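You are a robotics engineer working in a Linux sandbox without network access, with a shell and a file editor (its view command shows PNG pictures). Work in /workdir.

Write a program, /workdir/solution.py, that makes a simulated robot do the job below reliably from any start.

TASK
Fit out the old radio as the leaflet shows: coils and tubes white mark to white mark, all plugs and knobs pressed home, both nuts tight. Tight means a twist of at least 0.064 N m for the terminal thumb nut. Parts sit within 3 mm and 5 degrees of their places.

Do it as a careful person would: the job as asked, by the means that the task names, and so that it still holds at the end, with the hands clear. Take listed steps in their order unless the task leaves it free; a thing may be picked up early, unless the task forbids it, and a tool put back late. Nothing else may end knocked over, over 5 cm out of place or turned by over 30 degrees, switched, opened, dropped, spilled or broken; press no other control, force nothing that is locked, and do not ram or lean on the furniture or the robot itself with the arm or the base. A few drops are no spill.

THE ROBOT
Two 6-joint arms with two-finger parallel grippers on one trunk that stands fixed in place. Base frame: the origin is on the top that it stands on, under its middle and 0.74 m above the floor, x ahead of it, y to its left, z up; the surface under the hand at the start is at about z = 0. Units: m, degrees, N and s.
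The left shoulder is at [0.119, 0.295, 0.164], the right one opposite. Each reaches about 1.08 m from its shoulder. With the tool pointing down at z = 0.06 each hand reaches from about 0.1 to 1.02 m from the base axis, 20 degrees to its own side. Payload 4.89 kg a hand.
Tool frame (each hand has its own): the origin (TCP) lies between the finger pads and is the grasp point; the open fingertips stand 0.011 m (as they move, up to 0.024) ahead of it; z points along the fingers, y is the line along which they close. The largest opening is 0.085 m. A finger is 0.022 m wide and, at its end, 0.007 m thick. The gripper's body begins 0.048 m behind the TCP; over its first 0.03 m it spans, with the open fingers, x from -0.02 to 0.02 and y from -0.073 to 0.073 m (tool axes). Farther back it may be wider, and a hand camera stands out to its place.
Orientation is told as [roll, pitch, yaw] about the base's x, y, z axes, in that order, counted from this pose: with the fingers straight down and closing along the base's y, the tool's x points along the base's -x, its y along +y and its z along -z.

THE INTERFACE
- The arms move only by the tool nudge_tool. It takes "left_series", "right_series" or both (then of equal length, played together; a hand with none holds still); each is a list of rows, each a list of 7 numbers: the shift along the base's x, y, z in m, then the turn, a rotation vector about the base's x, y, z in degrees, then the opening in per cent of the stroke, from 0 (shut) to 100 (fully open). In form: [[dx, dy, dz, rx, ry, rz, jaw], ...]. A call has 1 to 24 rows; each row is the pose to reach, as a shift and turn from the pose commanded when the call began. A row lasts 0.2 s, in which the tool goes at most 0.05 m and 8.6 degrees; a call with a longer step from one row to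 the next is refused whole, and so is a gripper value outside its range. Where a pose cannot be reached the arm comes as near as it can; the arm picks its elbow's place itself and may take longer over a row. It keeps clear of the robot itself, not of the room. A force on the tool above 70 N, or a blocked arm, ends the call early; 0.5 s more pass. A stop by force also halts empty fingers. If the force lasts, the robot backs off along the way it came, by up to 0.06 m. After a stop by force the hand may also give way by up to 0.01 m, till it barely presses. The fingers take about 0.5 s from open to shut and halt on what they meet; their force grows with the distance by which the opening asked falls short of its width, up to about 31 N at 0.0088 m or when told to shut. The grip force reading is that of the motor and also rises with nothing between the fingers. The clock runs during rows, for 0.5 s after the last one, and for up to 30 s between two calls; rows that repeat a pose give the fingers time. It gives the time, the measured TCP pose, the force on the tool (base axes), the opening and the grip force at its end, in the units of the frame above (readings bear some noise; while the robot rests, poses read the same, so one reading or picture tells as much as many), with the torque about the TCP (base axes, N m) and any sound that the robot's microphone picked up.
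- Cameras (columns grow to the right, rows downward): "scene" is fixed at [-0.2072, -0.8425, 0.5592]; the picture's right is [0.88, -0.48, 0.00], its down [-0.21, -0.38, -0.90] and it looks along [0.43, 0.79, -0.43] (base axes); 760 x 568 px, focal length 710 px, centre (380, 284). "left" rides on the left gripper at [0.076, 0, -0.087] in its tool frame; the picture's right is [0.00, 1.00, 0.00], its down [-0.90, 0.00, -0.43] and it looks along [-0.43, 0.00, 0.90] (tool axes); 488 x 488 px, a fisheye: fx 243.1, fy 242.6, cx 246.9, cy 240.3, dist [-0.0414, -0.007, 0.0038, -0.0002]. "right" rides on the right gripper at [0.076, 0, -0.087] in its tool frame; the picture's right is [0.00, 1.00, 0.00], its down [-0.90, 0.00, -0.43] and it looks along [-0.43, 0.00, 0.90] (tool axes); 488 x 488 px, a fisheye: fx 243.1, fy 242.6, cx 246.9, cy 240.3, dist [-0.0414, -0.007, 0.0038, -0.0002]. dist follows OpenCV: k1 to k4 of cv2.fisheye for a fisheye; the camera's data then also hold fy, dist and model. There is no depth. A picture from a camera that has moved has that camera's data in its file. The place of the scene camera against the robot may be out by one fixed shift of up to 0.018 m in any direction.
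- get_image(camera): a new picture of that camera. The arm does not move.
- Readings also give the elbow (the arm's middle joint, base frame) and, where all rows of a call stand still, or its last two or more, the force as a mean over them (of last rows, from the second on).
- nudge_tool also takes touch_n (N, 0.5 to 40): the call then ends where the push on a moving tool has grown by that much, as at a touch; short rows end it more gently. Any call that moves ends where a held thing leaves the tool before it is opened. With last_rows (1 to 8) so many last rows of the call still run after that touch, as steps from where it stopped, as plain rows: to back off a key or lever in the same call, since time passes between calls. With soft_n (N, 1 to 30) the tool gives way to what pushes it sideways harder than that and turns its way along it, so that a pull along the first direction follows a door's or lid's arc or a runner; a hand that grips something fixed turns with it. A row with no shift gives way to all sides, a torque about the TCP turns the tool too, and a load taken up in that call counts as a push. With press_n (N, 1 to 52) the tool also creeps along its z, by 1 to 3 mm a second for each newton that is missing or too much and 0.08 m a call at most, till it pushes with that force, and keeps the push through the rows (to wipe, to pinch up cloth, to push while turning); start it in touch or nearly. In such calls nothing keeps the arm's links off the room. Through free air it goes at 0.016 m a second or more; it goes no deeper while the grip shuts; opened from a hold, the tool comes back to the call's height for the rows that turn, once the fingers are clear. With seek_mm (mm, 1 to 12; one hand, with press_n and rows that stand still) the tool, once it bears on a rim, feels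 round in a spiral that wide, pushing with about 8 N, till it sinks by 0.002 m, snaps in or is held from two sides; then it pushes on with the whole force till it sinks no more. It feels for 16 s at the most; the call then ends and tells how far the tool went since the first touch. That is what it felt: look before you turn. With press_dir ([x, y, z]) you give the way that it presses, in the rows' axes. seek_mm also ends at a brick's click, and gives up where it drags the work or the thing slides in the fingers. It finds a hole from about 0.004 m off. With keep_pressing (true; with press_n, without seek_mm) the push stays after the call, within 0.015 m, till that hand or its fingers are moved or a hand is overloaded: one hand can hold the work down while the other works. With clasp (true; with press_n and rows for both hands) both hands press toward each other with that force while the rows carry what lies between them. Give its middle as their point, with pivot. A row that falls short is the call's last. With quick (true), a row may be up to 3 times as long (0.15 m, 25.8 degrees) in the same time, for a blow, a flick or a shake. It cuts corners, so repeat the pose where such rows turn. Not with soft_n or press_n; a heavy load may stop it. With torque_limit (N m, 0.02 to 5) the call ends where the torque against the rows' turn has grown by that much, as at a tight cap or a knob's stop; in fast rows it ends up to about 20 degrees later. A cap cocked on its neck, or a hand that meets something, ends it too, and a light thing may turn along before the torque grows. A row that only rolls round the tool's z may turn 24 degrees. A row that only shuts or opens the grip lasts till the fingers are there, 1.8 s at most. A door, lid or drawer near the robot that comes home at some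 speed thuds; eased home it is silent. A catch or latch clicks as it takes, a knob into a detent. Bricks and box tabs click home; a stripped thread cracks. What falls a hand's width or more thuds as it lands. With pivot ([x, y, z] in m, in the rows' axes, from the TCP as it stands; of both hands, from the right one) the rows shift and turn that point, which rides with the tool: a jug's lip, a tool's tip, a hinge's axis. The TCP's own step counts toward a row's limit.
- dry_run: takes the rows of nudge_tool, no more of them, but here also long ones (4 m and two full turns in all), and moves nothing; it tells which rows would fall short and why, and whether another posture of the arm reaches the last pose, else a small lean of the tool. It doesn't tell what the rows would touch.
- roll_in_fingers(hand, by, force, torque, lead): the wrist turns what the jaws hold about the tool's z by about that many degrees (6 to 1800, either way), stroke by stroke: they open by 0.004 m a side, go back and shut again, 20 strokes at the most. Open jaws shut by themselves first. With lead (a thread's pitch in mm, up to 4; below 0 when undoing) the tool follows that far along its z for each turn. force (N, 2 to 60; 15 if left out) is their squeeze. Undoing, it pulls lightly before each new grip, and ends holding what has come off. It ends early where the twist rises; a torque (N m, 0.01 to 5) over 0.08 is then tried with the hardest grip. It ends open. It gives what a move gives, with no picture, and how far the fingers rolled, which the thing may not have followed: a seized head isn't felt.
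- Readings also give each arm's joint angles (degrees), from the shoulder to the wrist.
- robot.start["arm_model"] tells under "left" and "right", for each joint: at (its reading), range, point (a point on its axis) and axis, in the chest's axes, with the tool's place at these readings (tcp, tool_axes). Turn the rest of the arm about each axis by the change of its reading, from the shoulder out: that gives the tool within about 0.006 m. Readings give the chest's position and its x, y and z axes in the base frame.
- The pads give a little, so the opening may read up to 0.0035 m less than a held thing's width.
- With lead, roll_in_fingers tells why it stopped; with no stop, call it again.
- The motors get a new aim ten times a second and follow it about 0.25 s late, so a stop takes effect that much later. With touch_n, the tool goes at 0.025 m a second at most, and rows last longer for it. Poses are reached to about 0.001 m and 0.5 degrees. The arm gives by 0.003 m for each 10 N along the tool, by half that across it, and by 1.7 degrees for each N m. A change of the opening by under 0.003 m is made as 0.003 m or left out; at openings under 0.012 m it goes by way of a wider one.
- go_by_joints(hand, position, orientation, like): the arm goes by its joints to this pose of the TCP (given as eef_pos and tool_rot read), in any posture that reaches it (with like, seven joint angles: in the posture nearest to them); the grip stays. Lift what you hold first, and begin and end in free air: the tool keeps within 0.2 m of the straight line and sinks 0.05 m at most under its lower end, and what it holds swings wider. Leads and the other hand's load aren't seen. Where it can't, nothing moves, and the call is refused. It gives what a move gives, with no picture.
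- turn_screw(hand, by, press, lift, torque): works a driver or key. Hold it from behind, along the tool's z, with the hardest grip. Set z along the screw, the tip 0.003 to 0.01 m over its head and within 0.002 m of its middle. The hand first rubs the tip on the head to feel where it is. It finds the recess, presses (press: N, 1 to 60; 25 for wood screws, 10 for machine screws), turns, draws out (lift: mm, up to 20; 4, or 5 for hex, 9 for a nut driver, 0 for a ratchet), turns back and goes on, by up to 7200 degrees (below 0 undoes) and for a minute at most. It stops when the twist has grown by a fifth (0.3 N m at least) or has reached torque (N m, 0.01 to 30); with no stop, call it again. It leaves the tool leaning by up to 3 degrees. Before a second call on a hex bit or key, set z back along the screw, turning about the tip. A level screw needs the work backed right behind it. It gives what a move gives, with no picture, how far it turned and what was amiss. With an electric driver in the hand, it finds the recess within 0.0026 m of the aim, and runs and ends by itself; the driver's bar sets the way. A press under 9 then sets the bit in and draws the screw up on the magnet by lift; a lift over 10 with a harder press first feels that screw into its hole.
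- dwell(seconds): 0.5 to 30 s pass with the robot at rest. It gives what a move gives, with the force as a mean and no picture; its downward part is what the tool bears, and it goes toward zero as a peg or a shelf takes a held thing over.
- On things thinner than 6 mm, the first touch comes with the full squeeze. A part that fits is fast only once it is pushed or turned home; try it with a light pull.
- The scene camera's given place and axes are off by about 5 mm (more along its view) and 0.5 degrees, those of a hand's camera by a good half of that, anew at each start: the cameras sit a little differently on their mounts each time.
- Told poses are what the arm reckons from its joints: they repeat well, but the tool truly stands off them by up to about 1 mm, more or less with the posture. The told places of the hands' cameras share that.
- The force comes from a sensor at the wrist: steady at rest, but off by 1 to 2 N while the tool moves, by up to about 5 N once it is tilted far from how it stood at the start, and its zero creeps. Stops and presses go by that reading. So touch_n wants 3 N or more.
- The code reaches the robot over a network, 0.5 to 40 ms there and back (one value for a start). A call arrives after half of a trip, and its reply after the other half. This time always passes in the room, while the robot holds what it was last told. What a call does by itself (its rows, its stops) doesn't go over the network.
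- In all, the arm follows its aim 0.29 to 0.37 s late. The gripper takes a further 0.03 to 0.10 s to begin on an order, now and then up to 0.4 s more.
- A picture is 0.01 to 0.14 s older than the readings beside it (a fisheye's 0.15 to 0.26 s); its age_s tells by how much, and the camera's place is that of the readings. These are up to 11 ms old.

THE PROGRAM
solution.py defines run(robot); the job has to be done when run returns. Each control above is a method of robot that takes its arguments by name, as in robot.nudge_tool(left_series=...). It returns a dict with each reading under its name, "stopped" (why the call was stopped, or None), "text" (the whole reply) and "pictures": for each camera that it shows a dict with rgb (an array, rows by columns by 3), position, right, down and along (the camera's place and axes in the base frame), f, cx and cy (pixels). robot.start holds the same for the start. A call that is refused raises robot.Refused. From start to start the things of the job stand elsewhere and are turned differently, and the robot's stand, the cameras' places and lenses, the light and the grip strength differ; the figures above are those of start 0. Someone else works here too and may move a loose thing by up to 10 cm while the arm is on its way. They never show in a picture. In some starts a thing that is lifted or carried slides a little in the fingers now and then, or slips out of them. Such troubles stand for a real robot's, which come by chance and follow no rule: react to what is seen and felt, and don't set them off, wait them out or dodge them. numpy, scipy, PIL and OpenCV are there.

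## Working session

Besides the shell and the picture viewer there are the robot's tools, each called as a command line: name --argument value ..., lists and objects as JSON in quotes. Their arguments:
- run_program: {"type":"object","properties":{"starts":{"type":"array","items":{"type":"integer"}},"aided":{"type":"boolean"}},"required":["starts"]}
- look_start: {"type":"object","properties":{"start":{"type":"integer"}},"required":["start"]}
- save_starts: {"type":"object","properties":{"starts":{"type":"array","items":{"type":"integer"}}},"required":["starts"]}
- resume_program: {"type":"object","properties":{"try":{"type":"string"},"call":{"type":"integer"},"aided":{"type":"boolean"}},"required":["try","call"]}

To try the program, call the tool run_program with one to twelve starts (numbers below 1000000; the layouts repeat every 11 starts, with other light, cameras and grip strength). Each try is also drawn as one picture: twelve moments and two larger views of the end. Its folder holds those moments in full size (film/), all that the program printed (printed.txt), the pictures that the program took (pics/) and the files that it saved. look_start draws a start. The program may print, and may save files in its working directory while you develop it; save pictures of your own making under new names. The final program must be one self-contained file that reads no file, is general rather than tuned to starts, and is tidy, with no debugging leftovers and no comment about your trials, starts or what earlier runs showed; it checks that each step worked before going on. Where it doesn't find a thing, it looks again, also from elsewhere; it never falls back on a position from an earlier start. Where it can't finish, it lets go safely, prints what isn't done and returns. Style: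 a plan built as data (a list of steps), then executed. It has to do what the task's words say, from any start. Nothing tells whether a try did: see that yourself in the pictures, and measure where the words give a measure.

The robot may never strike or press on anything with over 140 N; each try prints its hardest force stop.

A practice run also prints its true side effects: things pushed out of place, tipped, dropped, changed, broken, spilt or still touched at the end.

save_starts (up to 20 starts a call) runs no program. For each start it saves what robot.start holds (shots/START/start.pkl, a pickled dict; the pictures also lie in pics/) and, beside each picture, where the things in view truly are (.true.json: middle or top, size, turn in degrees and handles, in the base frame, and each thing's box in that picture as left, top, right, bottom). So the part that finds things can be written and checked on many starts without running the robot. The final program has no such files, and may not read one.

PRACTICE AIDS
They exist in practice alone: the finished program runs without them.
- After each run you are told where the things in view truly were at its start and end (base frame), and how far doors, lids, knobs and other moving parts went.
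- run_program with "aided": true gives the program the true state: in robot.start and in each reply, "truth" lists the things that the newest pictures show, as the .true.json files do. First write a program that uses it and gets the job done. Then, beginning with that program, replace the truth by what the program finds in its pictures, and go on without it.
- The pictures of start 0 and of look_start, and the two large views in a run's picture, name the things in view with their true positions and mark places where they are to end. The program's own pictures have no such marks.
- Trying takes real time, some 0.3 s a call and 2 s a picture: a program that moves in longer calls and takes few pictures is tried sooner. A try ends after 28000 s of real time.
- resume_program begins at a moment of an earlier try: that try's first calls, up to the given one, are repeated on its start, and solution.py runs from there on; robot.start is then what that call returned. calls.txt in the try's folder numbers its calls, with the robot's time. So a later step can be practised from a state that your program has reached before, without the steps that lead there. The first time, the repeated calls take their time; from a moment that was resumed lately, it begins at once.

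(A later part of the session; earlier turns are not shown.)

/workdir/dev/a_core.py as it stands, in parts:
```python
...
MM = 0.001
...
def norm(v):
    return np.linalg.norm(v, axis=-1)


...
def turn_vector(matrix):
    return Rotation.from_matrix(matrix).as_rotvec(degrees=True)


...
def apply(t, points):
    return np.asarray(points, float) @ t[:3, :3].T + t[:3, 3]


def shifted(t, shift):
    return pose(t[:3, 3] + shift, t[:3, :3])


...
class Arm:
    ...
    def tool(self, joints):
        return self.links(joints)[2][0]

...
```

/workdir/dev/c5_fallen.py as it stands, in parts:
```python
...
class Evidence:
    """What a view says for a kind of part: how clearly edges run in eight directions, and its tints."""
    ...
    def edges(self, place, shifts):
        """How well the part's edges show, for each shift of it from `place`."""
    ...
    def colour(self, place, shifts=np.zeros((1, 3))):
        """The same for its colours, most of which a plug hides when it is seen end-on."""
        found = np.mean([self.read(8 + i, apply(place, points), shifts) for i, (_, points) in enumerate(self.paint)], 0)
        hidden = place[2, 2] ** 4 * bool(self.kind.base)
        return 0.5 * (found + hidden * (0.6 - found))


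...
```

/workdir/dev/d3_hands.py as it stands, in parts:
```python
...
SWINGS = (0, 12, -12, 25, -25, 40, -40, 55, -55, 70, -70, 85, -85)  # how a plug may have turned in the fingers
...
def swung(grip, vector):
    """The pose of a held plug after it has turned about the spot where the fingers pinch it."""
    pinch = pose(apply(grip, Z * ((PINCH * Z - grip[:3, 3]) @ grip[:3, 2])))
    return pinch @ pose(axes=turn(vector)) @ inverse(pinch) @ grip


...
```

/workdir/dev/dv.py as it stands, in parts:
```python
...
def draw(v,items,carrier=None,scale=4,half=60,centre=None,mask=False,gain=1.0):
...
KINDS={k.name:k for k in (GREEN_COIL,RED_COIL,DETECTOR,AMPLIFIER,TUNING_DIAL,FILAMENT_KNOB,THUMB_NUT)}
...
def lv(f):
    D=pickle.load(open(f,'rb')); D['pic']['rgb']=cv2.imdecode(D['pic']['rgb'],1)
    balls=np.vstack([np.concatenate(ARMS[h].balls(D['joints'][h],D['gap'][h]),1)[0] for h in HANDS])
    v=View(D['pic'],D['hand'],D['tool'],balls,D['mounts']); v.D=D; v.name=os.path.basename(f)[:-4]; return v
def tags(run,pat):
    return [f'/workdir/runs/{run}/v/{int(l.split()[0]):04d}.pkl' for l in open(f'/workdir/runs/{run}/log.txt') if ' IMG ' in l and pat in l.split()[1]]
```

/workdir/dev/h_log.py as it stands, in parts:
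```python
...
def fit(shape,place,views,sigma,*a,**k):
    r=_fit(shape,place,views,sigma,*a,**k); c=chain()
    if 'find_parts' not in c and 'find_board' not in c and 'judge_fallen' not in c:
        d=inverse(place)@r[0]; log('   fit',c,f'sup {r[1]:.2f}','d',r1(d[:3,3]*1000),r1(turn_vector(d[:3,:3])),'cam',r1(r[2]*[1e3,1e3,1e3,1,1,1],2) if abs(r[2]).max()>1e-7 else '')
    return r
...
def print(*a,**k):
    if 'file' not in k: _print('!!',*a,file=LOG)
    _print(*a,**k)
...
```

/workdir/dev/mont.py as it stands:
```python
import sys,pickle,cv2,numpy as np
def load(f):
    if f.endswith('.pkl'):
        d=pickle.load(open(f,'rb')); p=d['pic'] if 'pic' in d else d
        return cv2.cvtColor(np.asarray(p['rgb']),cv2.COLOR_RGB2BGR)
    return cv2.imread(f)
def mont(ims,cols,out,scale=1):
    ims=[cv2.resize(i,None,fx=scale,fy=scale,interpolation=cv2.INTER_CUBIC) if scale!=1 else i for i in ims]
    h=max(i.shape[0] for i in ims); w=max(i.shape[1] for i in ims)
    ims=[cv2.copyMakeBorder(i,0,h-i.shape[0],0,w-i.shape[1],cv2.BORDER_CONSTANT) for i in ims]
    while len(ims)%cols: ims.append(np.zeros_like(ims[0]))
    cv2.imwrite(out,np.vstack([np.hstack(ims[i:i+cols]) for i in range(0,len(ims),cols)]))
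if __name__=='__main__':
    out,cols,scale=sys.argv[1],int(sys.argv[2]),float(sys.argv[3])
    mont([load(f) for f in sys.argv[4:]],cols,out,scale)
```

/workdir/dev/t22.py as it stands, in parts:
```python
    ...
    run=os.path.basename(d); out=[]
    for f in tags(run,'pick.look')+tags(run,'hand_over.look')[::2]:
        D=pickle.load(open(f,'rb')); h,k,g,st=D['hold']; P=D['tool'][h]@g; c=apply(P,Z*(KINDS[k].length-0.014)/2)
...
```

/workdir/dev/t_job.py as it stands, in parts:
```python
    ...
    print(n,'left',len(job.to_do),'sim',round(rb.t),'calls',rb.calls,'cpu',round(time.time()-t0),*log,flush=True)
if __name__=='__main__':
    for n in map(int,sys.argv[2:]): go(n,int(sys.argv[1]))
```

View /tmp/o.png

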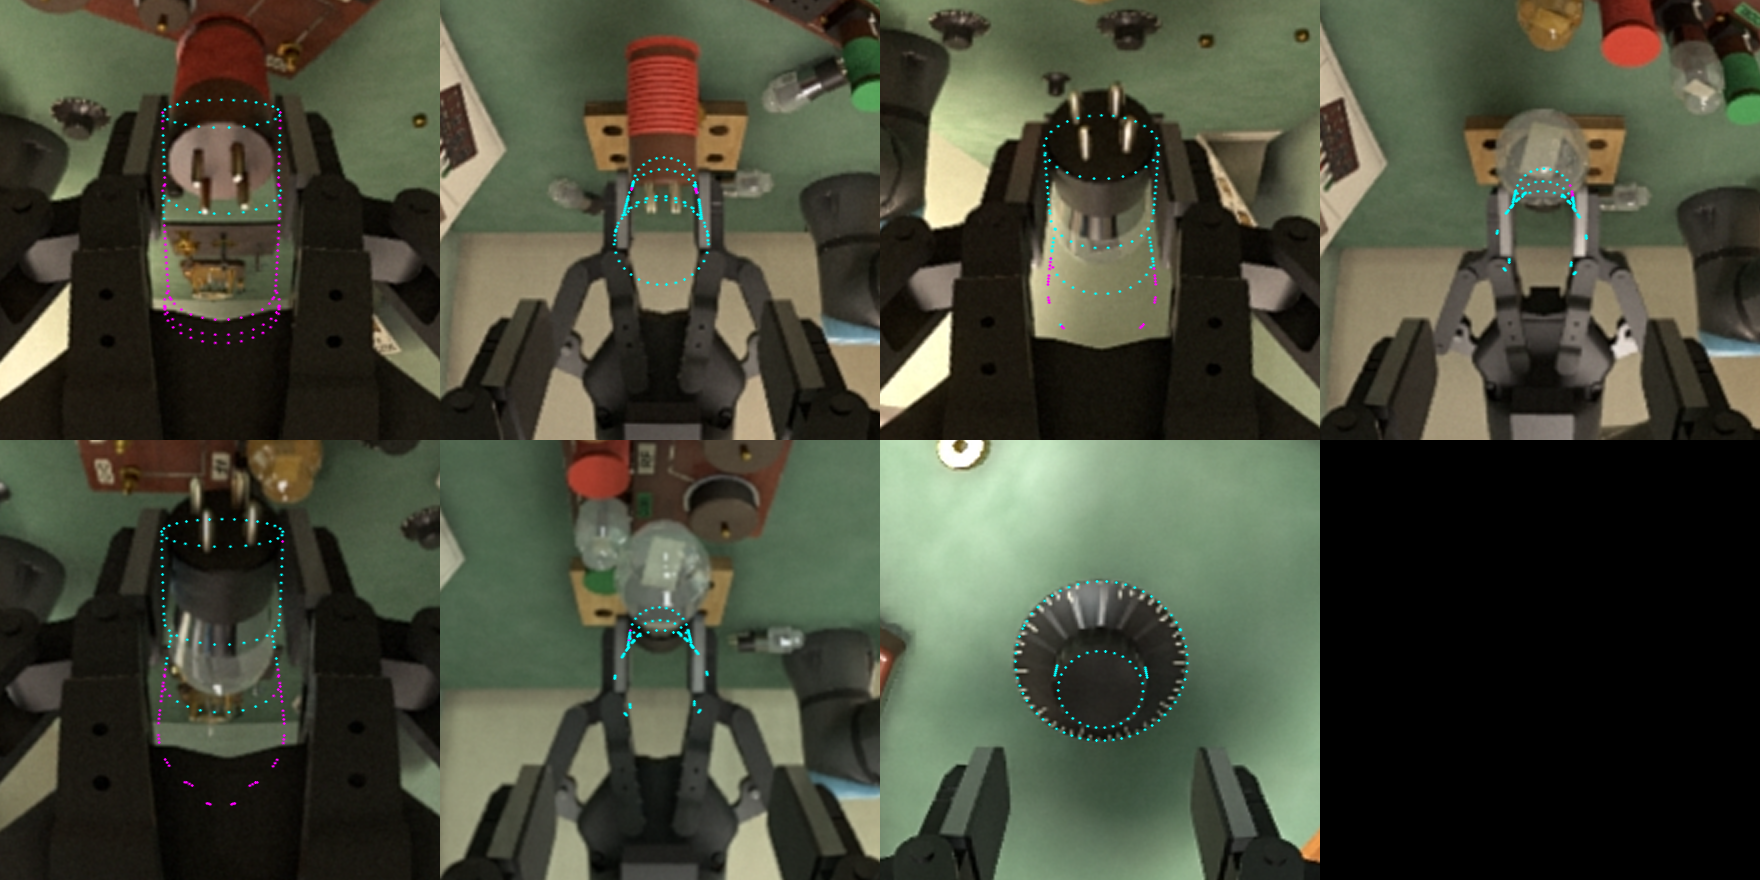

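```bash
cd /workdir/dev; cat > s15.py <<'EOF'
from dv import *
def old(kind,grip,views,hand):
    fits=[]
    for angle in SWINGS:
        fits.append(fit(kind.shape,swung(grip,Y*angle),views,[0.005,0.001,0.005,1,8,0],(9,6,4,3,2,1.5),hand)[:2])
        if fits[0][1]>0.4: break
    best=max(fits,key=lambda e:e[1])
    return best if best[1]>max(0.45,fits[0][1]+0.12) else fits[0]
def new(kind,grip,views,hand,mats):
    ev=[Evidence(v,mats[v.hand],kind) for v in views]; tool=views[0].tools[hand]
    shifts=np.mgrid[-9:10:3,:1,-9:10:3].reshape(3,-1).T*MM; found=[]
    for angle in range(-108,109,6):
        g=swung(grip,Y*angle); sh=shifts@tool[:3,:3].T
        sc=np.mean([e.edges(tool@g,sh)+e.colour(tool@g,sh) for e in ev],0)-5*norm(shifts)
        found.append((sc.max(),angle,shifted(g,shifts[sc.argmax()])))
    found.sort(key=lambda e:-e[0]); out=[]
    for s,a,g in [(0,0,grip)]+found[:5]:
        p,sup,_=fit(kind.shape,g,views,[0.005,0.001,0.005,1,8,0],(6,4,3,2,1.5) if s else (9,6,4,3,2,1.5),hand)
        out.append((sup+np.mean([e.colour(tool@p) for e in ev]),sup,p,a,s))
    return out
def ang(g,p): return turn_vector(p[:3,:3]@g[:3,:3].T)[1]
if __name__=='__main__':
  ims=[]
  for run in sorted(sum([glob.glob(f'/workdir/runs/{r}_start*') for r in sys.argv[1:]],[])):
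    run=os.path.basename(run); fs=tags(run,'hand_over.look')
    for a,b in zip(fs[::2],fs[1::2]):
        views=[lv(a),lv(b)]; h,k,g,st=views[0].D['hold']; kind=KINDS[k]
        t0=time.time(); o=old(kind,g,views,h); n=new(kind,g,views,h,views[0].D['mats']); best=max(n,key=lambda e:e[0])
        top=lambda p:apply(p,Z*kind.length)
        d=norm(top(o[0])-top(best[2]))*1000
        if d>2.5 or o[1]<0.42:
            print(run,views[0].name,k,f'old {o[1]:.2f} a{ang(g,o[0]):.0f} | first {n[0][0]:.2f} {n[0][1]:.2f} a{ang(g,n[0][2]):.0f} | new {best[0]:.2f} {best[1]:.2f} a{ang(g,best[2]):.0f} d{d:.1f} t{time.time()-t0:.1f}',flush=True)
            if d>2.5: ims+=[draw(v,[(kind.shape,best[2])],h,scale=1.2,half=110) for v in views]
        else: print('.',end='',flush=True)
  mont(ims,6,'/tmp/o.png')
EOF
python3 s15.py 020
```

```text
.........................020_start63 0122 red coil old 0.35 a4 | first 0.48 0.35 a4 | new 0.94 0.64 a113 d94.5 t0.5
...020_start63 0341 amplifier tube old 0.31 a2 | first 0.51 0.31 a2 | new 0.87 0.60 a26 d41.2 t0.5
......020_start64 0328 amplifier tube old 0.35 a3 | first 0.62 0.35 a3 | new 0.86 0.58 a34 d55.1 t0.5
.................................
```

View /tmp/o.png

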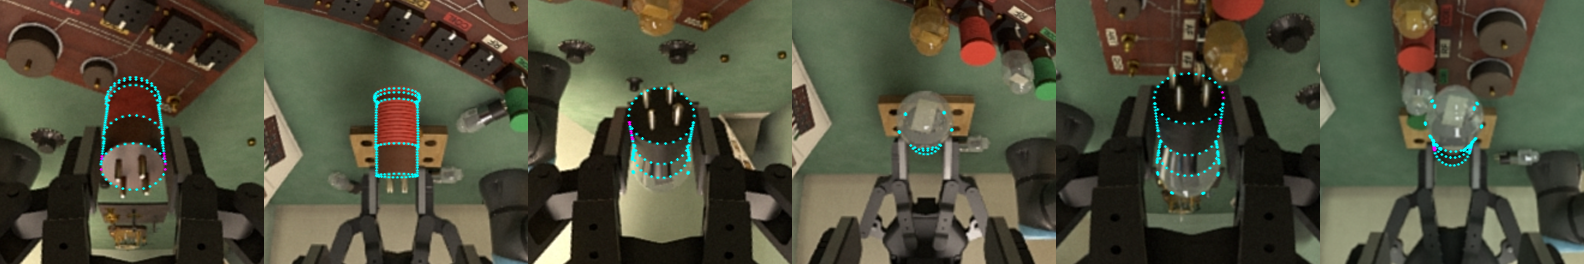

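```bash
cd /workdir/dev; cp /tmp/o.png /tmp/o1.png; python3 s15.py 016 018 2>&1 | tail -40
```

```text
...................016_start36 0125 red coil old 0.58 a-1 | first 0.77 0.58 a-1 | new 0.81 0.59 a0 d4.1 t0.3
..........016_start39 0066 green coil old 0.16 a1 | first 0.34 0.16 a1 | new 0.56 0.28 a-29 d27.5 t0.5
..016_start39 0236 detector tube old 0.57 a2 | first 0.92 0.57 a2 | new 0.94 0.61 a7 d3.8 t0.3
...016_start40 0064 green coil old 0.39 a3 | first 0.54 0.39 a3 | new 0.61 0.34 a-30 d28.2 t0.5
......016_start42 0063 green coil old 0.40 a1 | first 0.53 0.40 a1 | new 0.62 0.32 a-45 d40.4 t0.3
...........018_start55 0358 detector tube old 0.44 a4 | first 0.72 0.44 a4 | new 0.73 0.46 a2 d2.7 t0.3
............................
```

View /tmp/o.png

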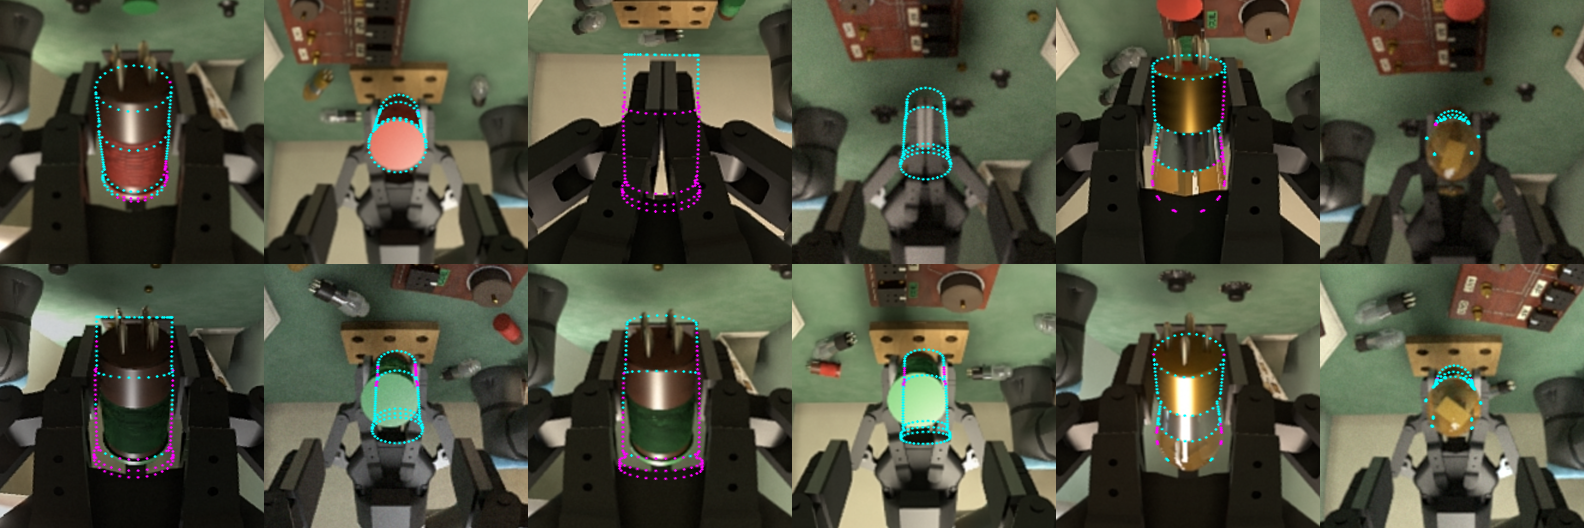

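```bash
cd /workdir; for p in 39:66 40:64 42:63; do s=${p%:*}; n=${p#*:}; grep -A22 "^$n hand_over.look" runs/016_start$s/log.txt | grep -v "locate.refit" | cut -c1-170 | head -9; echo; done
```

```text
66 hand_over.look IMG right
67 hand_over.look.rest l t=94.1 [330.0, 102.0, 301.8] [0.1, -45.2, -89.9] F [1.0, -1.3, 1.4] g 57.2 0.0    
68 hand_over.look IMG left
!! green coil in socket 1: it does not lie in the fingers as it should
!! The green coil has slipped out of the right hand.
69 notice_loss.let_go.grip.rest r t=95.8 [329.8, -1.0, 213.3] [-0.2, -45.0, 90.2] F [-1.3, -0.1, -1.3] g 20.0 0.0    
70 fetch.pick.search.watch.travel.drive r t=99.5 [405.9, -51.0, 284.6] [0.0, 0.3, -0.2] F [-0.8, 0.4, -0.7] g 85.2 0.0    
71 fetch.pick.search.watch.look.rest r t=100.3 [405.9, -50.9, 285.6] [0.0, 0.2, -0.1] F [-0.7, -0.2, -0.4] g 85.2 0.0    
72 fetch.pick.search.watch.look IMG right

64 hand_over.look IMG left
65 hand_over.look.rest r t=90.5 [330.0, -101.7, 302.2] [-0.1, -45.1, 90.1] F [-2.0, 0.7, -0.4] g 58.1 0.0    
66 hand_over.look IMG right
67 hand_over.glide r t=91.7 [329.3, -81.9, 276.6] [-0.2, -47.9, 89.8] F [-2.9, 1.0, -0.7] g 58.1 0.0    
68 hand_over.feel r t=94.9 [329.9, -37.4, 236.0] [-0.2, -47.9, 89.8] F [-2.5, 1.3, 0.7] g 58.1 0.2 {'touch_n': 7}   
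69 hand_over.shut.grip.rest r t=96.3 [329.6, -37.4, 236.0] [0.0, -47.9, 89.7] F [-3.2, 0.4, 0.9] g 35.2 35.6    
   hold right green coil inspect [0.1, -0.0, 53.7] axis [0.001, -0.0, -1.0] x 0.0
70 hand_over.grip.rest l t=97.7 [329.6, 1.4, 213.1] [-0.3, -45.4, -90.0] F [-0.3, 1.4, -2.3] g 58.1 0.0    
71 hand_over.glide l t=98.7 [329.0, 29.8, 242.0] [-0.3, -45.5, -89.9] F [0.1, 1.1, -2.3] g 58.1 0.0    

63 hand_over.look IMG left
64 hand_over.look.rest r t=87.1 [329.6, -101.7, 301.4] [0.2, -45.0, 89.7] F [0.1, 0.3, 0.3] g 58.0 0.2    
65 hand_over.look IMG right
66 hand_over.glide r t=88.3 [329.7, -83.3, 279.7] [-0.7, -45.4, 90.5] F [-0.5, 0.1, -0.4] g 58.0 0.0    
67 hand_over.feel r t=91.3 [329.8, -40.3, 237.4] [-0.7, -45.4, 90.5] F [-0.5, 0.1, -0.4] g 58.0 0.0 {'touch_n': 7}   
68 hand_over.shut.grip.rest r t=92.8 [330.1, -40.6, 237.6] [-0.8, -45.5, 90.5] F [0.2, -0.5, 0.6] g 34.5 31.8    
   hold right green coil inspect [-0.4, -0.0, 54.4] axis [0.003, -0.0, -1.0] x 0.0
69 hand_over.grip.rest l t=94.2 [330.2, 1.0, 212.8] [0.5, -45.1, -90.8] F [1.2, 2.4, 3.7] g 58.0 0.1    
70 hand_over.glide l t=95.2 [329.2, 29.8, 241.6] [0.5, -45.2, -90.8] F [0.8, 1.6, 3.1] g 58.0 0.1    
```

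```bash
cd /workdir; sed -n 217,266p runs/020_start63/log.txt | cut -c1-210 | grep -v "judge\|rest "; grep -n -A14 "hold right detector tube fit" runs/020_start64/log.txt | cut -c1-200; sed -n '/===== detector/,/===== amp/p' runs/020_start64/log.txt | tail -22 | cut -c1-200
```

```text
!! red coil in socket 3: the other hand missed it
130 lay_down.travel.make_way.drive r t=188.7 [418.2, -348.1, 388.8] [-0.7, 0.2, 81.3] F [-2.1, -0.4, -0.5] g 57.9 0.1    
131 lay_down.travel.drive l t=191.0 [409.5, -9.5, 119.8] [0.2, 17.9, -90.2] F [-0.7, -0.6, 0.5] g 31.2 36.7    
132 lay_down.glide l t=194.8 [411.9, 75.6, 62.3] [0.4, 17.2, -90.0] F [-0.5, -7.7, 32.9] g 31.2 34.5    
133 lay_down.feel l t=197.1 [412.4, 77.8, 37.6] [0.3, 17.2, -90.0] F [-2.5, 0.2, 32.6] g 31.2 33.2 {'touch_n': 12}   
135 lay_down.glide l t=200.7 [407.4, 82.5, 78.9] [-0.2, 18.2, -90.1] F [-0.9, -0.3, 0.1] g 47.7 0.0    
   grasp red coil left direct at [410.0, 60.0, 16.9] tilt 2 w 31.5 spare 0.016
136 fetch.pick.approach.approach.travel.drive l t=202.6 [409.8, 86.8, 92.0] [-0.1, -1.6, -89.8] F [-0.3, -0.3, -0.3] g 47.7 0.1    
138 fetch.pick.approach.approach.look IMG left
   fit fetch.pick.approach.approach.confirm.fit_resting sup 0.31 d [0.0, -3.8, 1.1] [-4.9, -0.0, -0.0] cam 
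!! red coil in socket 3: it is no longer where it was seen
139 fetch.pick.choose.search.examine.watch.travel.drive l t=207.2 [513.3, 107.2, 110.3] [0.0, 0.4, -0.2] F [-0.4, -0.5, 0.3] g 85.1 0.0    
141 fetch.pick.choose.search.examine.watch.look IMG left
142 fetch.pick.choose.search.examine.watch.travel.drive l t=209.8 [430.9, 60.0, 110.0] [0.1, 0.4, -0.2] F [-0.3, -0.2, 0.0] g 85.1 0.1    
144 fetch.pick.choose.search.examine.watch.look IMG left
145 fetch.pick.choose.search.examine.watch.travel.drive l t=212.5 [513.5, 12.5, 110.3] [0.1, 0.5, -0.2] F [-0.7, -0.3, -0.7] g 85.1 0.1    
147 fetch.pick.choose.search.examine.watch.look IMG left
   grasp red coil left direct at [412.5, 68.8, 34.6] tilt 50 w 31.5 spare 0.016
148 fetch.pick.approach.approach.travel.drive l t=220.1 [405.1, 125.7, 107.9] [0.0, 49.9, 97.4] F [-0.6, -0.2, -0.4] g 47.2 0.0    
150 fetch.pick.approach.approach.look IMG left
   fit fetch.pick.approach.approach.confirm sup 0.71 d [-0.1, 0.4, 0.1] [-0.1, 0.3, -0.0] cam 
151 fetch.pick.settle.glide l t=221.9 [406.2, 117.3, 99.9] [0.6, 49.8, 97.9] F [-0.6, 0.3, 0.1] g 47.2 0.1    
152 fetch.pick.settle.glide l t=222.8 [407.3, 113.9, 98.0] [0.2, 49.3, 97.5] F [-0.5, 0.5, -0.4] g 47.2 0.1    
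153 fetch.pick.settle.glide l t=223.7 [407.7, 111.1, 94.5] [0.3, 49.2, 97.6] F [-0.5, 0.1, -0.2] g 47.2 0.1    
154 fetch.pick.feel l t=226.4 [411.8, 77.1, 64.7] [0.3, 49.2, 97.6] F [-0.8, 0.4, 0.4] g 47.2 0.0 {'touch_n': 6}   
   hold left red coil hand over [7.2, 0.0, 4.6] axis [-0.764, 0.0, 0.645] x -180.0
156 fetch.pick.held_down l t=229.7 [411.6, 76.7, 72.4] [0.3, 49.2, 97.6] F [-0.8, 0.4, -0.3] g 31.7 37.0 {'touch_n': 15}   
317:   hold right detector tube fit [-1.6, 0.4, 66.7] axis [-0.003, -0.005, -1.0] x -75.7
318-225 fit.travel.make_way.drive l t=316.4 [372.5, 229.7, 389.5] [0.2, 0.0, -79.3] F [-0.6, -0.8, -0.5] g 84.8 0.0    
319-226 fit.travel.drive r t=321.9 [355.7, -95.4, 285.8] [12.2, 7.4, -14.3] F [-0.4, -0.2, -0.4] g 35.2 43.8    
320-227 fit.travel.drive r t=324.3 [360.2, -78.6, 162.0] [-0.5, -0.5, -77.8] F [-0.1, 0.2, -0.5] g 35.2 43.7    
321-228 fit.look.rest r t=325.1 [360.1, -78.6, 162.0] [-0.5, -0.5, -77.7] F [-0.2, 0.0, -0.5] g 35.2 44.0    
322-229 fit.look IMG right
323-   fit fit.refit_radio sup 0.72 d [0.3, 0.0, 0.1] [-0.0, -0.0, 0.0] cam 
324-   fit fit.check_grip.refit sup 0.46 d [-1.2, 0.6, -1.7] [5.3, 2.1, -0.0] cam 
325-230 fit.settle.glide r t=326.3 [360.4, -78.5, 134.4] [-0.7, -0.6, -77.7] F [0.1, -0.6, -0.2] g 35.2 43.5    
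326-231 fit.settle.glide r t=327.1 [361.2, -78.3, 132.0] [-0.3, -0.2, -77.7] F [-0.2, -0.3, -0.4] g 35.2 44.1    
327-232 fit.settle.glide r t=327.9 [361.3, -78.3, 128.2] [-0.3, -0.3, -77.7] F [-0.7, 0.0, 0.9] g 35.2 44.3    
328-   home tool [361.3, -78.1, 107.7]
329-233 fit.push.feel r t=328.9 [361.4, -78.3, 128.2] [-0.3, -0.2, -77.7] F [-0.5, 0.2, 0.3] g 35.2 44.1 {'touch_n': 5} STOP stopped in row 3 (right hand): the force on the tool changed by as much as 
330-234 fit.push.sink.press.rest r t=331.9 [362.4, -77.4, 128.1] [-1.0, -0.8, -78.0] F [-0.4, 0.7, 27.3] g 35.2 43.8 {'press_n': 28.0, 'press_dir': [0, 0, -1], 'soft_n': 2}   
331-235 fit.push.sink.press r t=332.8 [360.4, -78.4, 128.2] [-1.4, -0.9, -78.0] F [0.2, -0.2, 0.3] g 35.2 43.8    
   home tool [361.3, -78.1, 107.7]
233 fit.push.feel r t=328.9 [361.4, -78.3, 128.2] [-0.3, -0.2, -77.7] F [-0.5, 0.2, 0.3] g 35.2 44.1 {'touch_n': 5} STOP stopped in row 3 (right hand): the force on the tool changed by as much as was 
234 fit.push.sink.press.rest r t=331.9 [362.4, -77.4, 128.1] [-1.0, -0.8, -78.0] F [-0.4, 0.7, 27.3] g 35.2 43.8 {'press_n': 28.0, 'press_dir': [0, 0, -1], 'soft_n': 2}   
235 fit.push.sink.press r t=332.8 [360.4, -78.4, 128.2] [-1.4, -0.9, -78.0] F [0.2, -0.2, 0.3] g 35.2 43.8    
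236 fit.push.press.rest r t=338.7 [358.8, -80.7, 120.5] [-1.4, -1.3, -77.1] F [0.1, -0.6, 0.8] g 35.2 43.7 {'press_n': 9, 'press_dir': [0, 0, -1], 'seek_mm': 3} STOP stopped in row 12 (right hand): it
237 fit.push.press r t=339.5 [358.8, -80.7, 120.5] [-1.4, -1.3, -77.1] F [-0.3, -0.2, 0.2] g 35.2 43.7    
238 fit.push.sink.press.rest r t=342.5 [360.7, -78.8, 115.0] [-2.7, -2.0, -77.0] F [0.7, 0.1, 27.7] g 35.2 43.5 {'press_n': 28.0, 'press_dir': [0, 0, -1], 'soft_n': 2}  snap 
239 fit.push.sink.press r t=343.3 [359.8, -79.7, 115.2] [-2.1, -1.6, -77.1] F [5.6, 4.1, -0.6] g 35.2 44.1    
240 fit.push.held_down r t=344.5 [359.7, -79.7, 115.3] [-2.0, -1.6, -77.1] F [2.1, 2.8, -0.4] g 35.2 43.8 {'touch_n': 5} STOP stopped in row 3 (right hand): the force on the tool changed by as much as
241 fit.push.held_down r t=345.3 [359.8, -79.7, 115.3] [-2.1, -1.6, -77.1] F [6.4, 3.4, -1.8] g 35.2 43.8    
242 fit.push.withdraw.grip.rest r t=347.1 [359.8, -79.7, 115.3] [-2.1, -1.6, -77.1] F [-0.4, 0.1, -0.2] g 44.8 0.0    
243 fit.push.withdraw.glide r t=348.6 [358.4, -80.5, 180.3] [-3.1, -1.9, -77.0] F [-0.3, -0.1, -0.3] g 44.8 0.0    
244 press_home.travel.drive r t=349.8 [359.9, -80.9, 196.2] [-0.9, -0.5, -78.0] F [0.0, 0.1, -0.1] g 44.8 0.1    
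245 press_home.grip.rest r t=351.4 [359.8, -80.9, 196.0] [-0.8, -0.5, -78.0] F [0.2, 0.3, 0.0] g 0.0 35.3    
246 press_home.settle.glide r t=352.2 [359.8, -80.7, 178.5] [-0.8, -0.5, -78.0] F [-0.2, -0.1, -0.1] g 0.0 35.5    
247 press_home.settle.glide r t=353.0 [362.0, -79.8, 174.9] [-0.4, -0.1, -78.0] F [-0.3, 0.2, 0.3] g 0.0 35.0    
248 press_home.settle.glide r t=353.9 [362.4, -79.8, 171.9] [-0.3, 0.0, -78.0] F [-0.2, 0.3, -0.1] g 0.0 35.2    
249 press_home.feel r t=355.9 [362.2, -79.6, 157.6] [0.0, 0.3, -78.0] F [-0.2, -0.4, 0.4] g 0.0 35.4 {'touch_n': 5} STOP stopped in row 7 (right hand): the force on the tool changed by as much as was 
250 press_home.sink.press.rest r t=358.9 [364.6, -77.9, 156.6] [0.7, 0.3, -78.0] F [-0.5, 1.0, 35.6] g 0.0 35.0 {'press_n': 34, 'press_dir': [0, 0, -1], 'soft_n': 2}   
251 press_home.sink.press r t=359.7 [362.1, -79.4, 157.0] [0.1, 0.0, -78.0] F [0.7, 0.7, 2.9] g 0.0 33.6    
252 press_home.glide r t=360.7 [361.4, -80.0, 195.0] [0.0, -0.1, -78.0] F [-0.7, 0.1, 0.0] g 0.0 35.2    
===== amplifier tube in socket 2 wall 693
```

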